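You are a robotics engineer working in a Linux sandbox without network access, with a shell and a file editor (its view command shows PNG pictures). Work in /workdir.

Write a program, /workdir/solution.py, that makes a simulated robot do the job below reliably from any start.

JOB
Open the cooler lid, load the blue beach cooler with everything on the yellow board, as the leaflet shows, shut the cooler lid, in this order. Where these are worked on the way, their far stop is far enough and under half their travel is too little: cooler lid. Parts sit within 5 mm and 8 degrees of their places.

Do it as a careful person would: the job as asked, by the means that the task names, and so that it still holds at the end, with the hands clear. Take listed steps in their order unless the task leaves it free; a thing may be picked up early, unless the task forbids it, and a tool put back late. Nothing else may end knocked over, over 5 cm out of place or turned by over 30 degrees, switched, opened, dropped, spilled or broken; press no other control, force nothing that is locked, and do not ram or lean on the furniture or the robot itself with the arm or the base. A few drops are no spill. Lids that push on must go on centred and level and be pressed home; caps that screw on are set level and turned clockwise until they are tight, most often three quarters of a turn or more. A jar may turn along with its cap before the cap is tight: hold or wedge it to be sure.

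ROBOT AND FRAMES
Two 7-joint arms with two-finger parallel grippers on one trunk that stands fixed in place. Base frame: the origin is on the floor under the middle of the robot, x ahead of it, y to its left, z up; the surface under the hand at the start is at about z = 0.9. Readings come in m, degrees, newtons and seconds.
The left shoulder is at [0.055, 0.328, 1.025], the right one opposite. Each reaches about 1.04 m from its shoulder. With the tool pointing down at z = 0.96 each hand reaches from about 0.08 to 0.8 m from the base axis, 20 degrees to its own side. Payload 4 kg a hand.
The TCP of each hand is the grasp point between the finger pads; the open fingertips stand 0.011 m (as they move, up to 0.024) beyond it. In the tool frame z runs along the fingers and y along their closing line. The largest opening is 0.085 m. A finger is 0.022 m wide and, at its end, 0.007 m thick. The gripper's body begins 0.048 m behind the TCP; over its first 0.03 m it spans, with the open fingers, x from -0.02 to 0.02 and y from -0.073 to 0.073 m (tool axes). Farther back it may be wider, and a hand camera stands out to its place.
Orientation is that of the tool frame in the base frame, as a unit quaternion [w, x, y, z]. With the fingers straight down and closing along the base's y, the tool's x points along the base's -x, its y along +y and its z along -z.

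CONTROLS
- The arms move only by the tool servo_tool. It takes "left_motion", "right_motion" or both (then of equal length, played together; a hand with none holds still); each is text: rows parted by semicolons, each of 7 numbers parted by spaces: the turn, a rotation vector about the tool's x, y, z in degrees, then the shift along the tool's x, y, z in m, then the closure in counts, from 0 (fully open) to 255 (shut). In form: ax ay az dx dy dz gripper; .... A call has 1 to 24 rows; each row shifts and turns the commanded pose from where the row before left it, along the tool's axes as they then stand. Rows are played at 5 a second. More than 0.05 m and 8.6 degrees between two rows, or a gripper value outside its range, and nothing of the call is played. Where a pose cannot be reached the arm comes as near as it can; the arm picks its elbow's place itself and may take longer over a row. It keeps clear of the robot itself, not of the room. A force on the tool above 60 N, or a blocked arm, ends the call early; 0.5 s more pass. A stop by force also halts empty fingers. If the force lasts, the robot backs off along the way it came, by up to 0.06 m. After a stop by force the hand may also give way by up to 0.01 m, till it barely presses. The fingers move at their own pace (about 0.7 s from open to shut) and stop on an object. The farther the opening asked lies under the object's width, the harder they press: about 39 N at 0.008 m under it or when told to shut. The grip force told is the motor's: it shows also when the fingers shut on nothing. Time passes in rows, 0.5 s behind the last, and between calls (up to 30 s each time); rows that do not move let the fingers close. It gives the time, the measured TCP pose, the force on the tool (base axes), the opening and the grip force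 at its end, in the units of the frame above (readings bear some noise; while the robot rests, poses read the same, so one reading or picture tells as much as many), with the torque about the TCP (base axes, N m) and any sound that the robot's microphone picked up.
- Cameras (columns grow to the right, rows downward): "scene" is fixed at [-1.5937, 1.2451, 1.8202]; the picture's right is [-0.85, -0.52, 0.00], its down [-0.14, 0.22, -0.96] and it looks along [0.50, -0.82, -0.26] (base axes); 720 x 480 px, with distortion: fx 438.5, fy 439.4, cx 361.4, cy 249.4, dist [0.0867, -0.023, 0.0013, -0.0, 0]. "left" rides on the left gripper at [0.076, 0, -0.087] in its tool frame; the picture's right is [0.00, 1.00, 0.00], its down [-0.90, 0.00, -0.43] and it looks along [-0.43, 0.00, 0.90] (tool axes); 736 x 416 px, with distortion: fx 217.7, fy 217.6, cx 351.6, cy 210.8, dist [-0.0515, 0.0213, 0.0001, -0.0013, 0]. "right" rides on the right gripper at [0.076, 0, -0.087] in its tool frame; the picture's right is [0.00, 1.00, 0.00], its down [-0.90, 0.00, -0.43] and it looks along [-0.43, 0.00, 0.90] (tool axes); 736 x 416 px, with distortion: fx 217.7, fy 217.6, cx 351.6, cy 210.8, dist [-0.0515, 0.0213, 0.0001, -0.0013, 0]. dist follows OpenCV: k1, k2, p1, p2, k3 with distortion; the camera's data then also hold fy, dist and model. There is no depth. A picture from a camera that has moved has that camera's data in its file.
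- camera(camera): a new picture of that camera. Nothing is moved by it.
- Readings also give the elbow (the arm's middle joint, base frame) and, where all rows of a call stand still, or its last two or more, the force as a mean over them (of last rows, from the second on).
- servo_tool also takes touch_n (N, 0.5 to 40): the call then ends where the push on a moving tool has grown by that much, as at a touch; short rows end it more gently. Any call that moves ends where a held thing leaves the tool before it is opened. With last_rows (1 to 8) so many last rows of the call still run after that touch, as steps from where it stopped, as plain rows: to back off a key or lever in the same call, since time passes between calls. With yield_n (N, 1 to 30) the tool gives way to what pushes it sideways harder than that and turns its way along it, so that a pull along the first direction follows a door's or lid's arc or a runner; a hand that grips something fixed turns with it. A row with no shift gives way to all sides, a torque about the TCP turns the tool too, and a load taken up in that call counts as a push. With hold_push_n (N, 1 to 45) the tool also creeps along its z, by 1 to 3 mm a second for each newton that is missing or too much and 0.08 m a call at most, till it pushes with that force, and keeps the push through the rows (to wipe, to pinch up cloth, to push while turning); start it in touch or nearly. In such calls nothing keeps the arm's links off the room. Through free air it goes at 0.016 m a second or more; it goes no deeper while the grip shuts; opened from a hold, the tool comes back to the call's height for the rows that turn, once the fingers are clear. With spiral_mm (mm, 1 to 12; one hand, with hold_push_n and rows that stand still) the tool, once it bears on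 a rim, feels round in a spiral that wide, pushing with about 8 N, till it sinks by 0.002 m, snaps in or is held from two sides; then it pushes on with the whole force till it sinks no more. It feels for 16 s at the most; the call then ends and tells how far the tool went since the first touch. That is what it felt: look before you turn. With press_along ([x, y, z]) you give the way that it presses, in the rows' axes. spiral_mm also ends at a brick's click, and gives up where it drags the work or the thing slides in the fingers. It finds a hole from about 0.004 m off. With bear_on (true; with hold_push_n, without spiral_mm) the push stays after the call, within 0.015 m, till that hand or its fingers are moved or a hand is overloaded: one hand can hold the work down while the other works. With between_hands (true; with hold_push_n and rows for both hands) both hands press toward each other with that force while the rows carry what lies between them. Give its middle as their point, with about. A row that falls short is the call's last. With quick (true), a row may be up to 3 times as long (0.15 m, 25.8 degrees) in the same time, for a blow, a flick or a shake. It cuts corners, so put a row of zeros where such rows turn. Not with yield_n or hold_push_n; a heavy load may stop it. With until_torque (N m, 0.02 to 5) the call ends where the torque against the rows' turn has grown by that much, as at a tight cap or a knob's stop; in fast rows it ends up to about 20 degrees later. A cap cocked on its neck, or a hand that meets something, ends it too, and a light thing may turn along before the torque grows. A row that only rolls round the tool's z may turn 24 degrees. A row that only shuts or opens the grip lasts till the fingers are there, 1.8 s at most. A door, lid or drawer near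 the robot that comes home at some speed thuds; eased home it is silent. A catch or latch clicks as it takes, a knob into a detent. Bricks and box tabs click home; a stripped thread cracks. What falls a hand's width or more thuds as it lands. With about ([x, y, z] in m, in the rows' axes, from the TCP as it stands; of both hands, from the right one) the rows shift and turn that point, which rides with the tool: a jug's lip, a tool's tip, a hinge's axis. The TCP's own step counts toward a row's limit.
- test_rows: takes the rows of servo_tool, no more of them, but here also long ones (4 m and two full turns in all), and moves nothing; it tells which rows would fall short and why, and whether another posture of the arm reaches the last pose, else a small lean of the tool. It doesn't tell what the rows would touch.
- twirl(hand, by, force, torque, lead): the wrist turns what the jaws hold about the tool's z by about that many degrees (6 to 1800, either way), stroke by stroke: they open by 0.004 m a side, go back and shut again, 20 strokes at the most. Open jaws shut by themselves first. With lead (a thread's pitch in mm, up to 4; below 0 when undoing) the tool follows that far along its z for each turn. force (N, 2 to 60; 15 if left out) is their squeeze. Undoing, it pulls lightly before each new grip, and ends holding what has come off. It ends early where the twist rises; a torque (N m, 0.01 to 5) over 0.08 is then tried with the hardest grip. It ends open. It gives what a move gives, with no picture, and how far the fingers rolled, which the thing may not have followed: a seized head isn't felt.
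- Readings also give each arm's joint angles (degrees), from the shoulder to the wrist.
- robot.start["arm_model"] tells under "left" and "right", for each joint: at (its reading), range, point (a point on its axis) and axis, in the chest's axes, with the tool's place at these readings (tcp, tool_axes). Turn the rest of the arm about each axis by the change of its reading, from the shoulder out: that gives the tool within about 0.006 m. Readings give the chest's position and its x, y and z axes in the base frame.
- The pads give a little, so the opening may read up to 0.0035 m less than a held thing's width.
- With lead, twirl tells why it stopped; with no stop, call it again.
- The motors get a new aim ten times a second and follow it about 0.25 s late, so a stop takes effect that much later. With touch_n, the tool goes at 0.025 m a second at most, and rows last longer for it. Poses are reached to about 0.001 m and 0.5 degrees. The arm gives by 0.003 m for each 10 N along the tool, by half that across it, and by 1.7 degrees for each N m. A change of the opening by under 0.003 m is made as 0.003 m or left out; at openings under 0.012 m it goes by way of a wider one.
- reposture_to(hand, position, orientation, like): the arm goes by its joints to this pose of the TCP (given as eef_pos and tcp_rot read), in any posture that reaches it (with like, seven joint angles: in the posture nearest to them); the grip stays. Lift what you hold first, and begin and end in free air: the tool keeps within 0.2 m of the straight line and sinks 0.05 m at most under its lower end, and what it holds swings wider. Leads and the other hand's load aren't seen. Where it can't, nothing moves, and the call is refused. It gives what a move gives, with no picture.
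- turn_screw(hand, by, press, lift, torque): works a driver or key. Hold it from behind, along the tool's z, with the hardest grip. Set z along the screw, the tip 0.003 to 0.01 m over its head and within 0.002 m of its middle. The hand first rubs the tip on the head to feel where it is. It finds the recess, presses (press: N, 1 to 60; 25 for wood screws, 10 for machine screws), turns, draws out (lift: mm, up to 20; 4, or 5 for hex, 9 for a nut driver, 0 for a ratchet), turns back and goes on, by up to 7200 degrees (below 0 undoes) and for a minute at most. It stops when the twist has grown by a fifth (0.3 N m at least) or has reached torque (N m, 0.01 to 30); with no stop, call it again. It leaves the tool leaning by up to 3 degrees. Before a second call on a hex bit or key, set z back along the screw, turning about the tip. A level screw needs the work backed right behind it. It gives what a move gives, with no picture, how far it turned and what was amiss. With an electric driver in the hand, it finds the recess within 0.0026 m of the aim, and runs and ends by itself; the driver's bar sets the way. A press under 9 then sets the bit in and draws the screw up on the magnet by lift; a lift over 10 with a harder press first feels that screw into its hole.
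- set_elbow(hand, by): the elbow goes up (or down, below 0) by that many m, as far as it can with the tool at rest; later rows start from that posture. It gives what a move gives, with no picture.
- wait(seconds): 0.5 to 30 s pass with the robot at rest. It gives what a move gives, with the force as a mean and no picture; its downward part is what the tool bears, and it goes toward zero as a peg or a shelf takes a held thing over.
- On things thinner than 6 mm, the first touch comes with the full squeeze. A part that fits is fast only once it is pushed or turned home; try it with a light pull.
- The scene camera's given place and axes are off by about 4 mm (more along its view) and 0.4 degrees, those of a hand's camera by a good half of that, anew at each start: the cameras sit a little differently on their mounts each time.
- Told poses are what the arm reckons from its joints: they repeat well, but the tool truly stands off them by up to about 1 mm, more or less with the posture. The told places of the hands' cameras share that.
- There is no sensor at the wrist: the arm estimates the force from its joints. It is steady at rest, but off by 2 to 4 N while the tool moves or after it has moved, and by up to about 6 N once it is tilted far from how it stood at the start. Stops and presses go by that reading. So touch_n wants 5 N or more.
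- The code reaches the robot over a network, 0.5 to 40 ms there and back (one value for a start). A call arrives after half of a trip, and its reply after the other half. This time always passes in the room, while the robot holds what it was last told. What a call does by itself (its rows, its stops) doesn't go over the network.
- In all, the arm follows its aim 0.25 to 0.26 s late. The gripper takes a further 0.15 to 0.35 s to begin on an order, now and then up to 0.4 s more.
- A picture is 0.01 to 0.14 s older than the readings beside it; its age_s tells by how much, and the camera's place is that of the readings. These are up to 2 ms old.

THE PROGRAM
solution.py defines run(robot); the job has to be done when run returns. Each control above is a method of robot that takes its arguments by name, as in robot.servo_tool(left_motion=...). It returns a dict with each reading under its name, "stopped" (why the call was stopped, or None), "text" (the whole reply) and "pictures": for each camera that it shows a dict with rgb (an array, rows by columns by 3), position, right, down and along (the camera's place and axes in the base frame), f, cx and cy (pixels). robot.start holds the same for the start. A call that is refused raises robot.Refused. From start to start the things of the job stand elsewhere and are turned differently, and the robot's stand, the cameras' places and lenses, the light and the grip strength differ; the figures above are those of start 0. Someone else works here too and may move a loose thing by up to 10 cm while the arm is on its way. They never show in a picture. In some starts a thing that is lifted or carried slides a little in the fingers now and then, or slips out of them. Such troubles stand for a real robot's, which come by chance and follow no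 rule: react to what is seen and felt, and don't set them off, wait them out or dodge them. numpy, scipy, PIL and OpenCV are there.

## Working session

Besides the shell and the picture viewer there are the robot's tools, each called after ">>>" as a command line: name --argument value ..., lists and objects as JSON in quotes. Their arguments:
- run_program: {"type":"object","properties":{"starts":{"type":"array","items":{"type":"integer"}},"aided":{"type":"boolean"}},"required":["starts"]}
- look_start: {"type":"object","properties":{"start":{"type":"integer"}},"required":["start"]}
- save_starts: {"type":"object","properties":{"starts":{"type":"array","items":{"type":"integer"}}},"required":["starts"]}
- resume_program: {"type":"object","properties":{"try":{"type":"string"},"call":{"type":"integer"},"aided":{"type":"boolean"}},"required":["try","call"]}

Start 0 reads:
time_s: 0.0
left_eef_pos: [0.3736, 0.3355, 1.1295]
left_tcp_rot: [0.001, 0.0, 1.0, 0.0]
left_force: [0.0, 0.0, 0.0]
left_wrist_torque: [0.0, 0.0, 0.0]
left_gripper_width: 0.0852
left_finger_force: 0.0
left_joint angles: [-108.8, -20.3, -77.8, 89.8, -19.9, 94.3, -149.8]
left_elbow: [0.0991, 0.1829, 1.4169]
right_eef_pos: [0.3745, -0.3359, 1.1297]
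right_tcp_rot: [0.001, 0.001, 1.0, 0.001]
right_force: [0.0, 0.0, 0.0]
right_wrist_torque: [0.0, 0.0, 0.0]
right_gripper_width: 0.0852
right_finger_force: 0.0
right_joint angles: [104.2, -27.7, 70.1, 92.8, 26.1, 96.5, 146.7]
right_elbow: [0.1162, -0.512, 1.4]
chest position: [-0.0002, -0.0001, 1.0247]
chest axes: [[1.0, 0.0, 0.0], [0.0, 1.0, 0.0], [0.0, 0.0, 1.0]]
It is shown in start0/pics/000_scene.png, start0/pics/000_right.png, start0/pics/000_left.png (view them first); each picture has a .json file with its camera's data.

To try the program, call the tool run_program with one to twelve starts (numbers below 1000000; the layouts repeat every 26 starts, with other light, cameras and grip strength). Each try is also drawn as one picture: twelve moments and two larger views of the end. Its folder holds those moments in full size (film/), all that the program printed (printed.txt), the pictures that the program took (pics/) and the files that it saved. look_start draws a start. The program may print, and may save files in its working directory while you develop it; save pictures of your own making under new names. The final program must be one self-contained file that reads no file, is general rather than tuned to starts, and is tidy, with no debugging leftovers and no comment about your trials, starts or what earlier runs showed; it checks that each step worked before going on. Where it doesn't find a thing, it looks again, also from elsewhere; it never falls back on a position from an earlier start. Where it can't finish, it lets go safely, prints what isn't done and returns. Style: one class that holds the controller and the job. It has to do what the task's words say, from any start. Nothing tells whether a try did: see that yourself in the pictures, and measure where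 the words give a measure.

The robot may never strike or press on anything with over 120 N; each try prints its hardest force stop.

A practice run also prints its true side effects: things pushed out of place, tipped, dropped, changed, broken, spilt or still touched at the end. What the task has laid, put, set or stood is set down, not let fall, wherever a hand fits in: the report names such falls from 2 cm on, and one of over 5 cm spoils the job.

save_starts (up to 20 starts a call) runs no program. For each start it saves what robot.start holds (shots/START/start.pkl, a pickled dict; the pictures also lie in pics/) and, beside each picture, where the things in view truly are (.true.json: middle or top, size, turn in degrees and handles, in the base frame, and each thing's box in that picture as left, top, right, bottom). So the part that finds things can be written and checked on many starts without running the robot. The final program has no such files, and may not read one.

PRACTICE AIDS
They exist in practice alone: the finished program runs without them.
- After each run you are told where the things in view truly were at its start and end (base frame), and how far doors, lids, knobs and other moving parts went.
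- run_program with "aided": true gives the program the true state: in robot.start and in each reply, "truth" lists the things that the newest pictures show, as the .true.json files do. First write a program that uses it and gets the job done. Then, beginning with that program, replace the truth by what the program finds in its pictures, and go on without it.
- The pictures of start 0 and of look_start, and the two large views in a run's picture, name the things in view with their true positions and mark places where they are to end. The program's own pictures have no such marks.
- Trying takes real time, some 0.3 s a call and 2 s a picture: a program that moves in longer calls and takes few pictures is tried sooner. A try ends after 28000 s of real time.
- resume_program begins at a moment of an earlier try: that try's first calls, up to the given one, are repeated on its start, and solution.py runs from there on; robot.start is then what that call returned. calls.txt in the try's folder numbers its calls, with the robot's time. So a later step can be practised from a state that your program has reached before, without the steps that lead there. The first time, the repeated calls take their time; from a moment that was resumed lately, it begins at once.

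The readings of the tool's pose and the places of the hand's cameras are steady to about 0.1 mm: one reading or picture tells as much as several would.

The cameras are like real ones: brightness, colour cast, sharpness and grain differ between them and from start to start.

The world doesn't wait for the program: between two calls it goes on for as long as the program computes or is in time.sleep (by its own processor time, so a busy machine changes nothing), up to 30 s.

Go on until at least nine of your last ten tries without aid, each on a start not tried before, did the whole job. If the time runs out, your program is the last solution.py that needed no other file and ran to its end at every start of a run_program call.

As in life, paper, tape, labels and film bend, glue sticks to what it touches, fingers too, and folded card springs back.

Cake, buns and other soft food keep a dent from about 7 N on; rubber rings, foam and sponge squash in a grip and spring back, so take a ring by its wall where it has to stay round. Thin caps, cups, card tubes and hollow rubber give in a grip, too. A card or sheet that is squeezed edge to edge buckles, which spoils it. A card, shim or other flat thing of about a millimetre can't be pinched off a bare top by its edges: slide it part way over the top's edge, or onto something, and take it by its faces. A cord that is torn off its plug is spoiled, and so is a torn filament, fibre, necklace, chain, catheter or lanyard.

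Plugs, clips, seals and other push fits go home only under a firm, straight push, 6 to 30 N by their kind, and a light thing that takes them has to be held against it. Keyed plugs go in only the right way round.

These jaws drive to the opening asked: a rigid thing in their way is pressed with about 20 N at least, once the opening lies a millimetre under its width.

```bash
cd /workdir && ls -laR . | head -50 && cat start0/pics/*.json; nproc; free -g; python3 -V
```

```text
.:
total 16
drwxr-xr-x  4 agent agent 4096 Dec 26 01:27 .
drwxr-xr-x 22 root  root  4096 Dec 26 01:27 ..
drwxr-xr-x  2 agent agent 4096 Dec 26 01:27 pics
drwxr-xr-x  3 agent agent 4096 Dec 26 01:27 start0

./pics:
total 8
drwxr-xr-x 2 agent agent 4096 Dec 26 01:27 .
drwxr-xr-x 4 agent agent 4096 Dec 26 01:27 ..

./start0:
total 12
drwxr-xr-x 3 agent agent 4096 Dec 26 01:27 .
drwxr-xr-x 4 agent agent 4096 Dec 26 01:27 ..
drwxr-xr-x 2 agent agent 4096 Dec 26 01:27 pics

./start0/pics:
total 1300
drwxr-xr-x 2 agent agent   4096 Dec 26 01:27 .
drwxr-xr-x 3 agent agent   4096 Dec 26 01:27 ..
-rw-r--r-- 1 agent agent    273 Jan  1  1970 000_left.json
-rw-r--r-- 1 agent agent 415888 Jan  1  1970 000_left.png
-rw-r--r-- 1 agent agent    273 Jan  1  1970 000_right.json
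-rw-r--r-- 1 agent agent 430008 Jan  1  1970 000_right.png
-rw-r--r-- 1 agent agent    273 Jan  1  1970 000_scene.json
-rw-r--r-- 1 agent agent 461067 Jan  1  1970 000_scene.png
{"position": [0.2986, 0.3355, 1.2167], "right": [-0.001, 1.0, -0.0012], "down": [0.9021, 0.0014, 0.4316], "along": [0.4316, -0.0005, -0.9021], "f": 217.7, "cx": 351.6, "cy": 210.8, "fy": 217.6, "dist": [-0.0515, 0.0213, 0.0001, -0.0013, 0], "model": "radial", "age_s": 0.1}{"position": [0.299, -0.3354, 1.217], "right": [0.002, 1.0, 0.0008], "down": [0.9018, -0.0022, 0.4322], "along": [0.4322, -0.0001, -0.9019], "f": 217.7, "cx": 351.6, "cy": 210.8, "fy": 217.6, "dist": [-0.0515, 0.0213, 0.0001, -0.0013, 0], "model": "radial", "age_s": 0.125}{"position": [-1.5937, 1.2451, 1.8202], "right": [-0.855, -0.5187, 0.0], "down": [-0.1362, 0.2245, -0.9649], "along": [0.5005, -0.825, -0.2626], "f": 438.5, "cx": 361.4, "cy": 249.4, "fy": 439.4, "dist": [0.0867, -0.023, 0.0013, -0.0, 0], "model": "radial", "age_s": 0.112}2
               total        used        free      shared  buff/cache   available
Mem:               3           0           3           0           0           3
Swap:              0           0           0
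Python 3.13.15
```

View /workdir/start0/pics/000_scene.png

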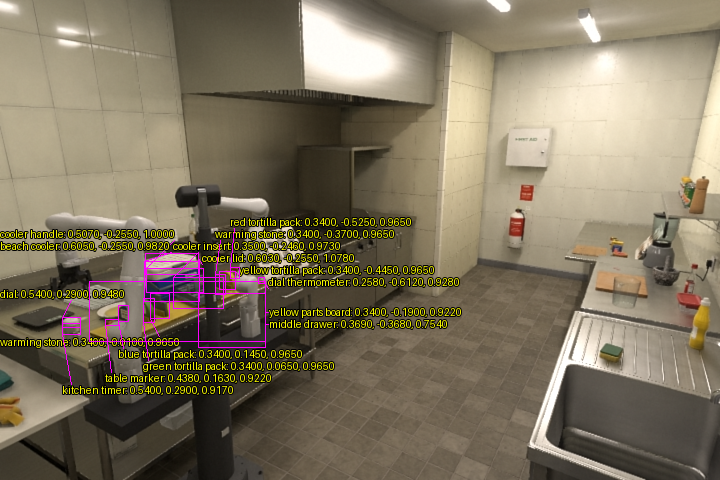

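View /workdir/start0/pics/000_right.png

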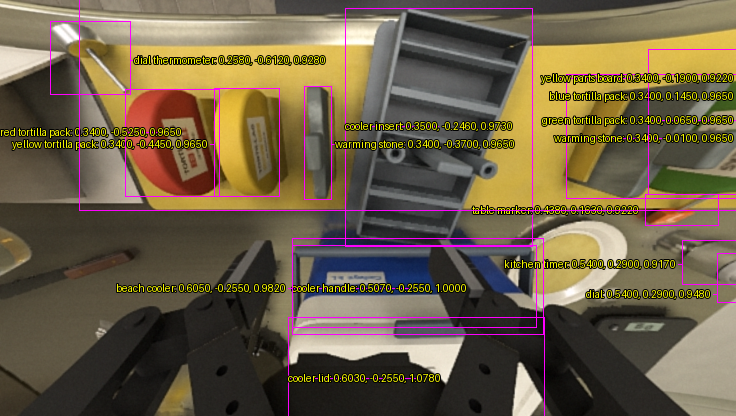

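View /workdir/start0/pics/000_left.png

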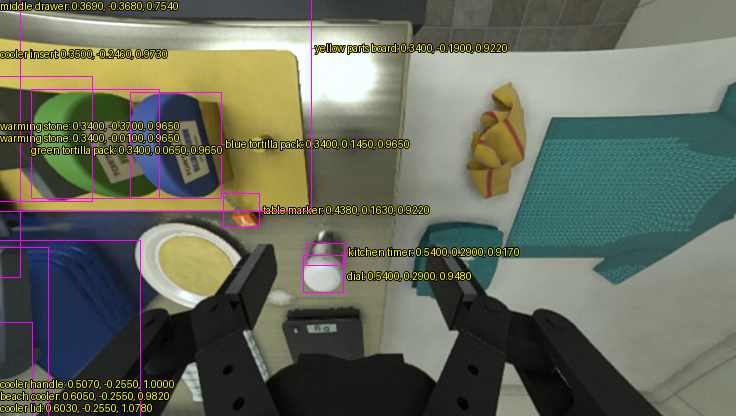

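>>> save_starts --starts '[0,1,2,3,4,5,6,7,8,9,10,11,12]'

```text
shots/0: start.pkl, pics/000_scene.true.json, pics/000_right.true.json, pics/000_left.true.json
shots/1: start.pkl, pics/000_scene.true.json, pics/000_right.true.json, pics/000_left.true.json
shots/2: start.pkl, pics/000_scene.true.json, pics/000_right.true.json, pics/000_left.true.json
shots/3: start.pkl, pics/000_scene.true.json, pics/000_right.true.json, pics/000_left.true.json
shots/4: start.pkl, pics/000_scene.true.json, pics/000_right.true.json, pics/000_left.true.json
shots/5: start.pkl, pics/000_scene.true.json, pics/000_right.true.json, pics/000_left.true.json
shots/6: start.pkl, pics/000_scene.true.json, pics/000_right.true.json, pics/000_left.true.json
shots/7: start.pkl, pics/000_scene.true.json, pics/000_right.true.json, pics/000_left.true.json
shots/8: start.pkl, pics/000_scene.true.json, pics/000_right.true.json, pics/000_left.true.json
shots/9: start.pkl, pics/000_scene.true.json, pics/000_right.true.json, pics/000_left.true.json
shots/10: start.pkl, pics/000_scene.true.json, pics/000_right.true.json, pics/000_left.true.json
shots/11: start.pkl, pics/000_scene.true.json, pics/000_right.true.json, pics/000_left.true.json
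shots/12: start.pkl, pics/000_scene.true.json, pics/000_right.true.json, pics/000_left.true.json
```

```bash
cd /workdir && ls -R shots/0 && cat shots/0/pics/000_right.true.json; echo; cat shots/0/pics/000_scene.true.json; echo; python3 -c "
import pickle
s=pickle.load(open('shots/0/start.pkl','rb'))
for k,v in s.items():
    if k=='pictures':
        for c,p in v.items(): print(c,{a:(b if a!='rgb' else b.shape) for a,b in p.items()})
    else: print(k,v)
"
```

```text
shots/0:
pics
start.pkl

shots/0/pics:
000_left.json
000_left.png
000_left.true.json
000_right.json
000_right.png
000_right.true.json
000_scene.json
000_scene.png
000_scene.true.json
{"time_s": 0.0, "things": [{"name": "cooler lid", "centre": [0.603, -0.255, 1.078], "handles": [[0.489, -0.255, 1.079]], "moves": "turns", "axis": [0.0, 1.0, 0.0], "pivot": [0.712, -0.255, 1.066], "now": -0.0, "shut_open": [0.0, 108.0], "box": [288, 317, 544, 437]}, {"name": "cooler insert", "centre": [0.35, -0.246, 0.973], "size": [0.245, 0.165, 0.122], "yaw": 170.0, "tilt": 0, "foot_top_z": [0.912, 1.034], "box": [345, 8, 532, 246]}, {"name": "warming stone", "centre": [0.34, -0.01, 0.965], "size": [0.014, 0.114, 0.106], "yaw": -90.0, "tilt": 0, "foot_top_z": [0.912, 1.018], "box": [566, 74, 760, 198]}, {"name": "warming stone", "centre": [0.34, -0.37, 0.965], "size": [0.014, 0.114, 0.106], "yaw": -90.0, "tilt": 0, "foot_top_z": [0.912, 1.018], "box": [304, 86, 331, 199]}, {"name": "yellow tortilla pack", "centre": [0.34, -0.445, 0.965], "size": [0.026, 0.115, 0.106], "yaw": -90.0, "tilt": 0, "foot_top_z": [0.912, 1.018], "box": [214, 88, 279, 196]}, {"name": "blue tortilla pack", "centre": [0.34, 0.145, 0.965], "size": [0.026, 0.115, 0.106], "yaw": -90.0, "tilt": 0, "foot_top_z": [0.912, 1.018], "box": [754, -3, 1305, 193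]}, {"name": "red tortilla pack", "centre": [0.34, -0.525, 0.965], "size": [0.026, 0.115, 0.106], "yaw": -90.0, "tilt": 0, "foot_top_z": [0.912, 1.018], "box": [125, 89, 219, 196]}, {"name": "green tortilla pack", "centre": [0.34, 0.065, 0.965], "size": [0.026, 0.115, 0.106], "yaw": -90.0, "tilt": 0, "foot_top_z": [0.912, 1.018], "box": [648, 49, 955, 194]}, {"name": "dial thermometer", "centre": [0.258, -0.612, 0.928], "size": [0.032, 0.032, 0.058], "yaw": -63.0, "tilt": 90, "foot_top_z": [0.912, 0.944], "box": [50, 21, 130, 94]}, {"name": "table marker", "centre": [0.438, 0.163, 0.922], "size": [0.03, 0.012, 0.072], "yaw": 99.0, "tilt": 115, "foot_top_z": [0.9, 0.944], "box": [645, 194, 718, 225]}, {"name": "cooler handle", "centre": [0.507, -0.255, 1.0], "handles": [[0.47, -0.255, 0.985]], "moves": "turns", "axis": [0.0, -1.0, 0.0], "pivot": [0.605, -0.255, 1.04], "now": 112.0, "shut_open": [112.0, 0.0], "box": [292, 245, 536, 327]}, {"name": "dial", "centre": [0.54, 0.29, 0.948], "moves": "turns", "axis": [0.0, 0.0, -1.0], "pivot": [0.54, 0.29, 0.939], "now": 0.0, "shut_open": [0.0, 355.0], "box": [717, 253, 839, 302]}, {"name": "yellow parts board", "centre": [0.34, -0.19, 0.922], "size": [0.92, 0.21, 0.044], "yaw": -90.0, "tilt": 0, "foot_top_z": [0.9, 0.944], "box": [79, -58, 1181, 210]}, {"name": "kitchen timer", "centre": [0.54, 0.29, 0.917], "size": [0.062, 0.062, 0.034], "yaw": -100.0, "tilt": 0, "foot_top_z": [0.9, 0.934], "box": [682, 240, 781, 284]}, {"name": "beach cooler", "centre": [0.605, -0.255, 0.982], "size": [0.288, 0.208, 0.165], "yaw": -90.0, "tilt": 0, "foot_top_z": [0.9, 1.065], "box": [292, 238, 543, 334]}, {"name": "middle drawer", "centre": [0.369, -0.368, 0.754], "handles": [[0.174, -0.369, 0.785]], "moves": "slides", "axis": [-1.0, 0.0, 0.0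], "now": 0.0, "shut_open": [0.0, 0.38]}]}
{"time_s": 0.0, "things": [{"name": "cooler lid", "centre": [0.603, -0.255, 1.078], "handles": [[0.489, -0.255, 1.079]], "moves": "turns", "axis": [0.0, 1.0, 0.0], "pivot": [0.712, -0.255, 1.066], "now": -0.0, "shut_open": [0.0, 108.0], "box": [145, 253, 198, 274]}, {"name": "cooler insert", "centre": [0.35, -0.246, 0.973], "size": [0.245, 0.165, 0.122], "yaw": 170.0, "tilt": 0, "foot_top_z": [0.912, 1.034], "box": [173, 277, 223, 308]}, {"name": "warming stone", "centre": [0.34, -0.01, 0.965], "size": [0.014, 0.114, 0.106], "yaw": -90.0, "tilt": 0, "foot_top_z": [0.912, 1.018], "box": [150, 293, 169, 318]}, {"name": "warming stone", "centre": [0.34, -0.37, 0.965], "size": [0.014, 0.114, 0.106], "yaw": -90.0, "tilt": 0, "foot_top_z": [0.912, 1.018], "box": [215, 274, 225, 294]}, {"name": "yellow tortilla pack", "centre": [0.34, -0.445, 0.965], "size": [0.026, 0.115, 0.106], "yaw": -90.0, "tilt": 0, "foot_top_z": [0.912, 1.018], "box": [219, 271, 235, 289]}, {"name": "blue tortilla pack", "centre": [0.34, 0.145, 0.965], "size": [0.026, 0.115, 0.106], "yaw": -90.0, "tilt": 0, "foot_top_z": [0.912, 1.018], "box": [118, 305, 128, 321]}, {"name": "red tortilla pack", "centre": [0.34, -0.525, 0.965], "size": [0.026, 0.115, 0.106], "yaw": -90.0, "tilt": 0, "foot_top_z": [0.912, 1.018], "box": [230, 267, 239, 278]}, {"name": "green tortilla pack", "centre": [0.34, 0.065, 0.965], "size": [0.026, 0.115, 0.106], "yaw": -90.0, "tilt": 0, "foot_top_z": [0.912, 1.018], "box": [143, 298, 154, 322]}, {"name": "dial thermometer", "centre": [0.258, -0.612, 0.928], "size": [0.032, 0.032, 0.058], "yaw": -63.0, "tilt": 90, "foot_top_z": [0.912, 0.944], "box": [258, 277, 264, 283]}, {"name": "table marker", "centre": [0.438, 0.163, 0.922], "size": [0.03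, 0.012, 0.072], "yaw": 99.0, "tilt": 115, "foot_top_z": [0.9, 0.944], "box": [105, 319, 118, 325]}, {"name": "cooler handle", "centre": [0.507, -0.255, 1.0], "handles": [[0.47, -0.255, 0.985]], "moves": "turns", "axis": [0.0, -1.0, 0.0], "pivot": [0.605, -0.255, 1.04], "now": 112.0, "shut_open": [112.0, 0.0], "box": [146, 268, 203, 292]}, {"name": "dial", "centre": [0.54, 0.29, 0.948], "moves": "turns", "axis": [0.0, 0.0, -1.0], "pivot": [0.54, 0.29, 0.939], "now": 0.0, "shut_open": [0.0, 355.0], "box": [62, 317, 80, 327]}, {"name": "yellow parts board", "centre": [0.34, -0.19, 0.922], "size": [0.92, 0.21, 0.044], "yaw": -90.0, "tilt": 0, "foot_top_z": [0.9, 0.944], "box": [89, 281, 265, 341]}, {"name": "kitchen timer", "centre": [0.54, 0.29, 0.917], "size": [0.062, 0.062, 0.034], "yaw": -100.0, "tilt": 0, "foot_top_z": [0.9, 0.934], "box": [62, 323, 80, 334]}, {"name": "beach cooler", "centre": [0.605, -0.255, 0.982], "size": [0.288, 0.208, 0.165], "yaw": -90.0, "tilt": 0, "foot_top_z": [0.9, 1.065], "box": [144, 261, 199, 301]}, {"name": "middle drawer", "centre": [0.369, -0.368, 0.754], "handles": [[0.174, -0.369, 0.785]], "moves": "slides", "axis": [-1.0, 0.0, 0.0], "now": 0.0, "shut_open": [0.0, 0.38], "box": [198, 293, 265, 347]}]}
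stopped None
text time_s: 0.0
left_eef_pos: [0.3736, 0.3355, 1.1295]
left_tcp_rot: [0.001, 0.0, 1.0, 0.0]
left_force: [0.0, 0.0, 0.0]
left_wrist_torque: [0.0, 0.0, 0.0]
left_gripper_width: 0.0852
left_finger_force: 0.0
left_joint angles: [-108.8, -20.3, -77.8, 89.8, -19.9, 94.3, -149.8]
left_elbow: [0.0991, 0.1829, 1.4169]
right_eef_pos: [0.3745, -0.3359, 1.1297]
right_tcp_rot: [0.001, 0.001, 1.0, 0.001]
right_force: [0.0, 0.0, 0.0]
right_wrist_torque: [0.0, 0.0, 0.0]
right_gripper_width: 0.0852
right_finger_force: 0.0
right_joint angles: [104.2, -27.7, 70.1, 92.8, 26.1, 96.5, 146.7]
right_elbow: [0.1162, -0.512, 1.4]
chest position: [-0.0002, -0.0001, 1.0247]
chest axes: [[1.0, 0.0, 0.0], [0.0, 1.0, 0.0], [0.0, 0.0, 1.0]]
time_s 0.0
left_eef_pos [0.3736, 0.3355, 1.1295]
left_tcp_rot [0.001, 0.0, 1.0, 0.0]
left_force [0.0, 0.0, 0.0]
left_wrist_torque [0.0, 0.0, 0.0]
left_gripper_width 0.0852
left_finger_force 0.0
left_joint angles [-108.8, -20.3, -77.8, 89.8, -19.9, 94.3, -149.8]
left_elbow [0.0991, 0.1829, 1.4169]
right_eef_pos [0.3745, -0.3359, 1.1297]
right_tcp_rot [0.001, 0.001, 1.0, 0.001]
right_force [0.0, 0.0, 0.0]
right_wrist_torque [0.0, 0.0, 0.0]
right_gripper_width 0.0852
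right_finger_force 0.0
right_joint angles [104.2, -27.7, 70.1, 92.8, 26.1, 96.5, 146.7]
right_elbow [0.1162, -0.512, 1.4]
chest position [-0.0002, -0.0001, 1.0247]
chest axes [[1.0, 0.0, 0.0], [0.0, 1.0, 0.0], [0.0, 0.0, 1.0]]
scene {'position': array([-1.5937,  1.2451,  1.8202]), 'right': array([-0.855 , -0.5187,  0.    ]), 'down': array([-0.1362,  0.2245, -0.9649]), 'along': array([ 0.5005, -0.825 , -0.2626]), 'f': 438.5, 'cx': 361.4, 'cy': 249.4, 'fy': 439.4, 'dist': array([ 0.0867, -0.023 ,  0.0013, -0.    ,  0.    ]), 'model': 'radial', 'age_s': 0.112, 'rgb': (480, 720, 3)}
right {'position': array([ 0.299 , -0.3354,  1.217 ]), 'right': array([2.e-03, 1.e+00, 8.e-04]), 'down': array([ 0.9018, -0.0022,  0.4322]), 'along': array([ 4.322e-01, -1.000e-04, -9.019e-01]), 'f': 217.7, 'cx': 351.6, 'cy': 210.8, 'fy': 217.6, 'dist': array([-0.0515,  0.0213,  0.0001, -0.0013,  0.    ]), 'model': 'radial', 'age_s': 0.125, 'rgb': (416, 736, 3)}
left {'position': array([0.2986, 0.3355, 1.2167]), 'right': array([-0.001 ,  1.    , -0.0012]), 'down': array([0.9021, 0.0014, 0.4316]), 'along': array([ 4.316e-01, -5.000e-04, -9.021e-01]), 'f': 217.7, 'cx': 351.6, 'cy': 210.8, 'fy': 217.6, 'dist': array([-0.0515,  0.0213,  0.0001, -0.0013,  0.    ]), 'model': 'radial', 'age_s': 0.1, 'rgb': (416, 736, 3)}
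arm_model {'left': {'at': [-108.85, -20.27, -77.8, 89.85, -19.91, 94.3, -149.77], 'range': [[-175.0, 175.0], [-126.0, 126.0], [-175.0, 175.0], [2.0, 145.0], [-175.0, 175.0], [-117.0, 117.0], [-175.0, 175.0]], 'point': [[0.06, 0.33, -0.1284], [0.0549, 0.3283, 0.0], [0.0724, 0.2572, 0.1974], [0.0991, 0.1832, 0.3925], [0.2818, 0.2828, 0.4062], [0.3731, 0.3359, 0.4142], [0.3734, 0.3356, 0.2467]], 'axis': [[0.0, 0.0, -1.0], [-0.9464, -0.3231, 0.0], [0.1119, -0.3278, 0.9381], [-0.4961, 0.7995, 0.3386], [0.8613, 0.5024, 0.0757], [-0.5038, 0.8638, -0.0011], [0.0012, -0.0005, -1.0]], 'slides': [False, False, False, False, False, False, False], 'tcp': [0.3736, 0.3355, 0.1047], 'tool_axes': [[-1.0, -0.0004, -0.0012], [-0.0004, 1.0, -0.0005], [0.0012, -0.0005, -1.0]]}, 'right': {'at': [104.21, -27.69, 70.14, 92.75, 26.12, 96.48, 146.7], 'range': [[-175.0, 175.0], [-126.0, 126.0], [-175.0, 175.0], [2.0, 145.0], [-175.0, 175.0], [-117.0, 117.0], [-175.0, 175.0]], 'point': [[0.06, -0.33, -0.1284], [0.0652, -0.3287, 0.0], [0.0954, -0.4219, 0.1863], [0.116, -0.5121, 0.3753], [0.2859, -0.3942, 0.4021], [0.3739, -0.3365, 0.4144], [0.3741, -0.3361, 0.2469]], 'axis': [[0.0, 0.0, 1.0], [-0.9694, -0.2454, 0.0], [-0.1141, 0.4505, -0.8855], [-0.5338, 0.7239, 0.4371], [-0.8315, -0.5435, -0.1152], [-0.5471, 0.8371, -0.0003], [-0.0022, -0.0011, 1.0]], 'slides': [False, False, False, False, False, False, False], 'tcp': [0.3744, -0.336, 0.1049], 'tool_axes': [[-1.0, 0.0023, -0.0022], [0.0023, 1.0, 0.0011], [0.0022, 0.0011, -1.0]]}}
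```

>>> save_starts --starts '[13,14,15,16,17,18,19,20,21,22,23,24,25,26,27,52]'

```text
shots/13: start.pkl, pics/000_scene.true.json, pics/000_right.true.json, pics/000_left.true.json
shots/14: start.pkl, pics/000_scene.true.json, pics/000_right.true.json, pics/000_left.true.json
shots/15: start.pkl, pics/000_scene.true.json, pics/000_right.true.json, pics/000_left.true.json
shots/16: start.pkl, pics/000_scene.true.json, pics/000_right.true.json, pics/000_left.true.json
shots/17: start.pkl, pics/000_scene.true.json, pics/000_right.true.json, pics/000_left.true.json
shots/18: start.pkl, pics/000_scene.true.json, pics/000_right.true.json, pics/000_left.true.json
shots/19: start.pkl, pics/000_scene.true.json, pics/000_right.true.json, pics/000_left.true.json
shots/20: start.pkl, pics/000_scene.true.json, pics/000_right.true.json, pics/000_left.true.json
shots/21: start.pkl, pics/000_scene.true.json, pics/000_right.true.json, pics/000_left.true.json
shots/22: start.pkl, pics/000_scene.true.json, pics/000_right.true.json, pics/000_left.true.json
shots/23: start.pkl, pics/000_scene.true.json, pics/000_right.true.json, pics/000_left.true.json
shots/24: start.pkl, pics/000_scene.true.json, pics/000_right.true.json, pics/000_left.true.json
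shots/25: start.pkl, pics/000_scene.true.json, pics/000_right.true.json, pics/000_left.true.json
shots/26: start.pkl, pics/000_scene.true.json, pics/000_right.true.json, pics/000_left.true.json
shots/27: start.pkl, pics/000_scene.true.json, pics/000_right.true.json, pics/000_left.true.json
shots/52: start.pkl, pics/000_scene.true.json, pics/000_right.true.json, pics/000_left.true.json
```

```bash
cd /workdir && cat > tools_m.py <<'E'
import sys,cv2,numpy as np
def montage(files,out,cols=2,scale=1.0,labels=None):
    ims=[cv2.imread(f) if isinstance(f,str) else f for f in files]
    h=max(i.shape[0] for i in ims);w=max(i.shape[1] for i in ims)
    rows=(len(ims)+cols-1)//cols
    M=np.zeros((rows*h,cols*w,3),np.uint8)
    for k,i in enumerate(ims):
        i=i.copy()
        if labels: cv2.putText(i,str(labels[k]),(5,20),0,0.7,(0,0,255),2)
        M[k//cols*h:k//cols*h+i.shape[0],k%cols*w:k%cols*w+i.shape[1]]=i
    if scale!=1: M=cv2.resize(M,None,fx=scale,fy=scale,interpolation=cv2.INTER_AREA if scale<1 else cv2.INTER_CUBIC)
    cv2.imwrite(out,M)
E
mkdir -p v; python3 -c "
from tools_m import *
fs=[];l=[]
for s in range(0,4):
  for c in ['right','left']:
    fs.append(f'shots/{s}/pics/000_{c}.png');l.append(s)
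montage(fs,'v/m.png',2,1,l)
"
```

```text
(no output)
```

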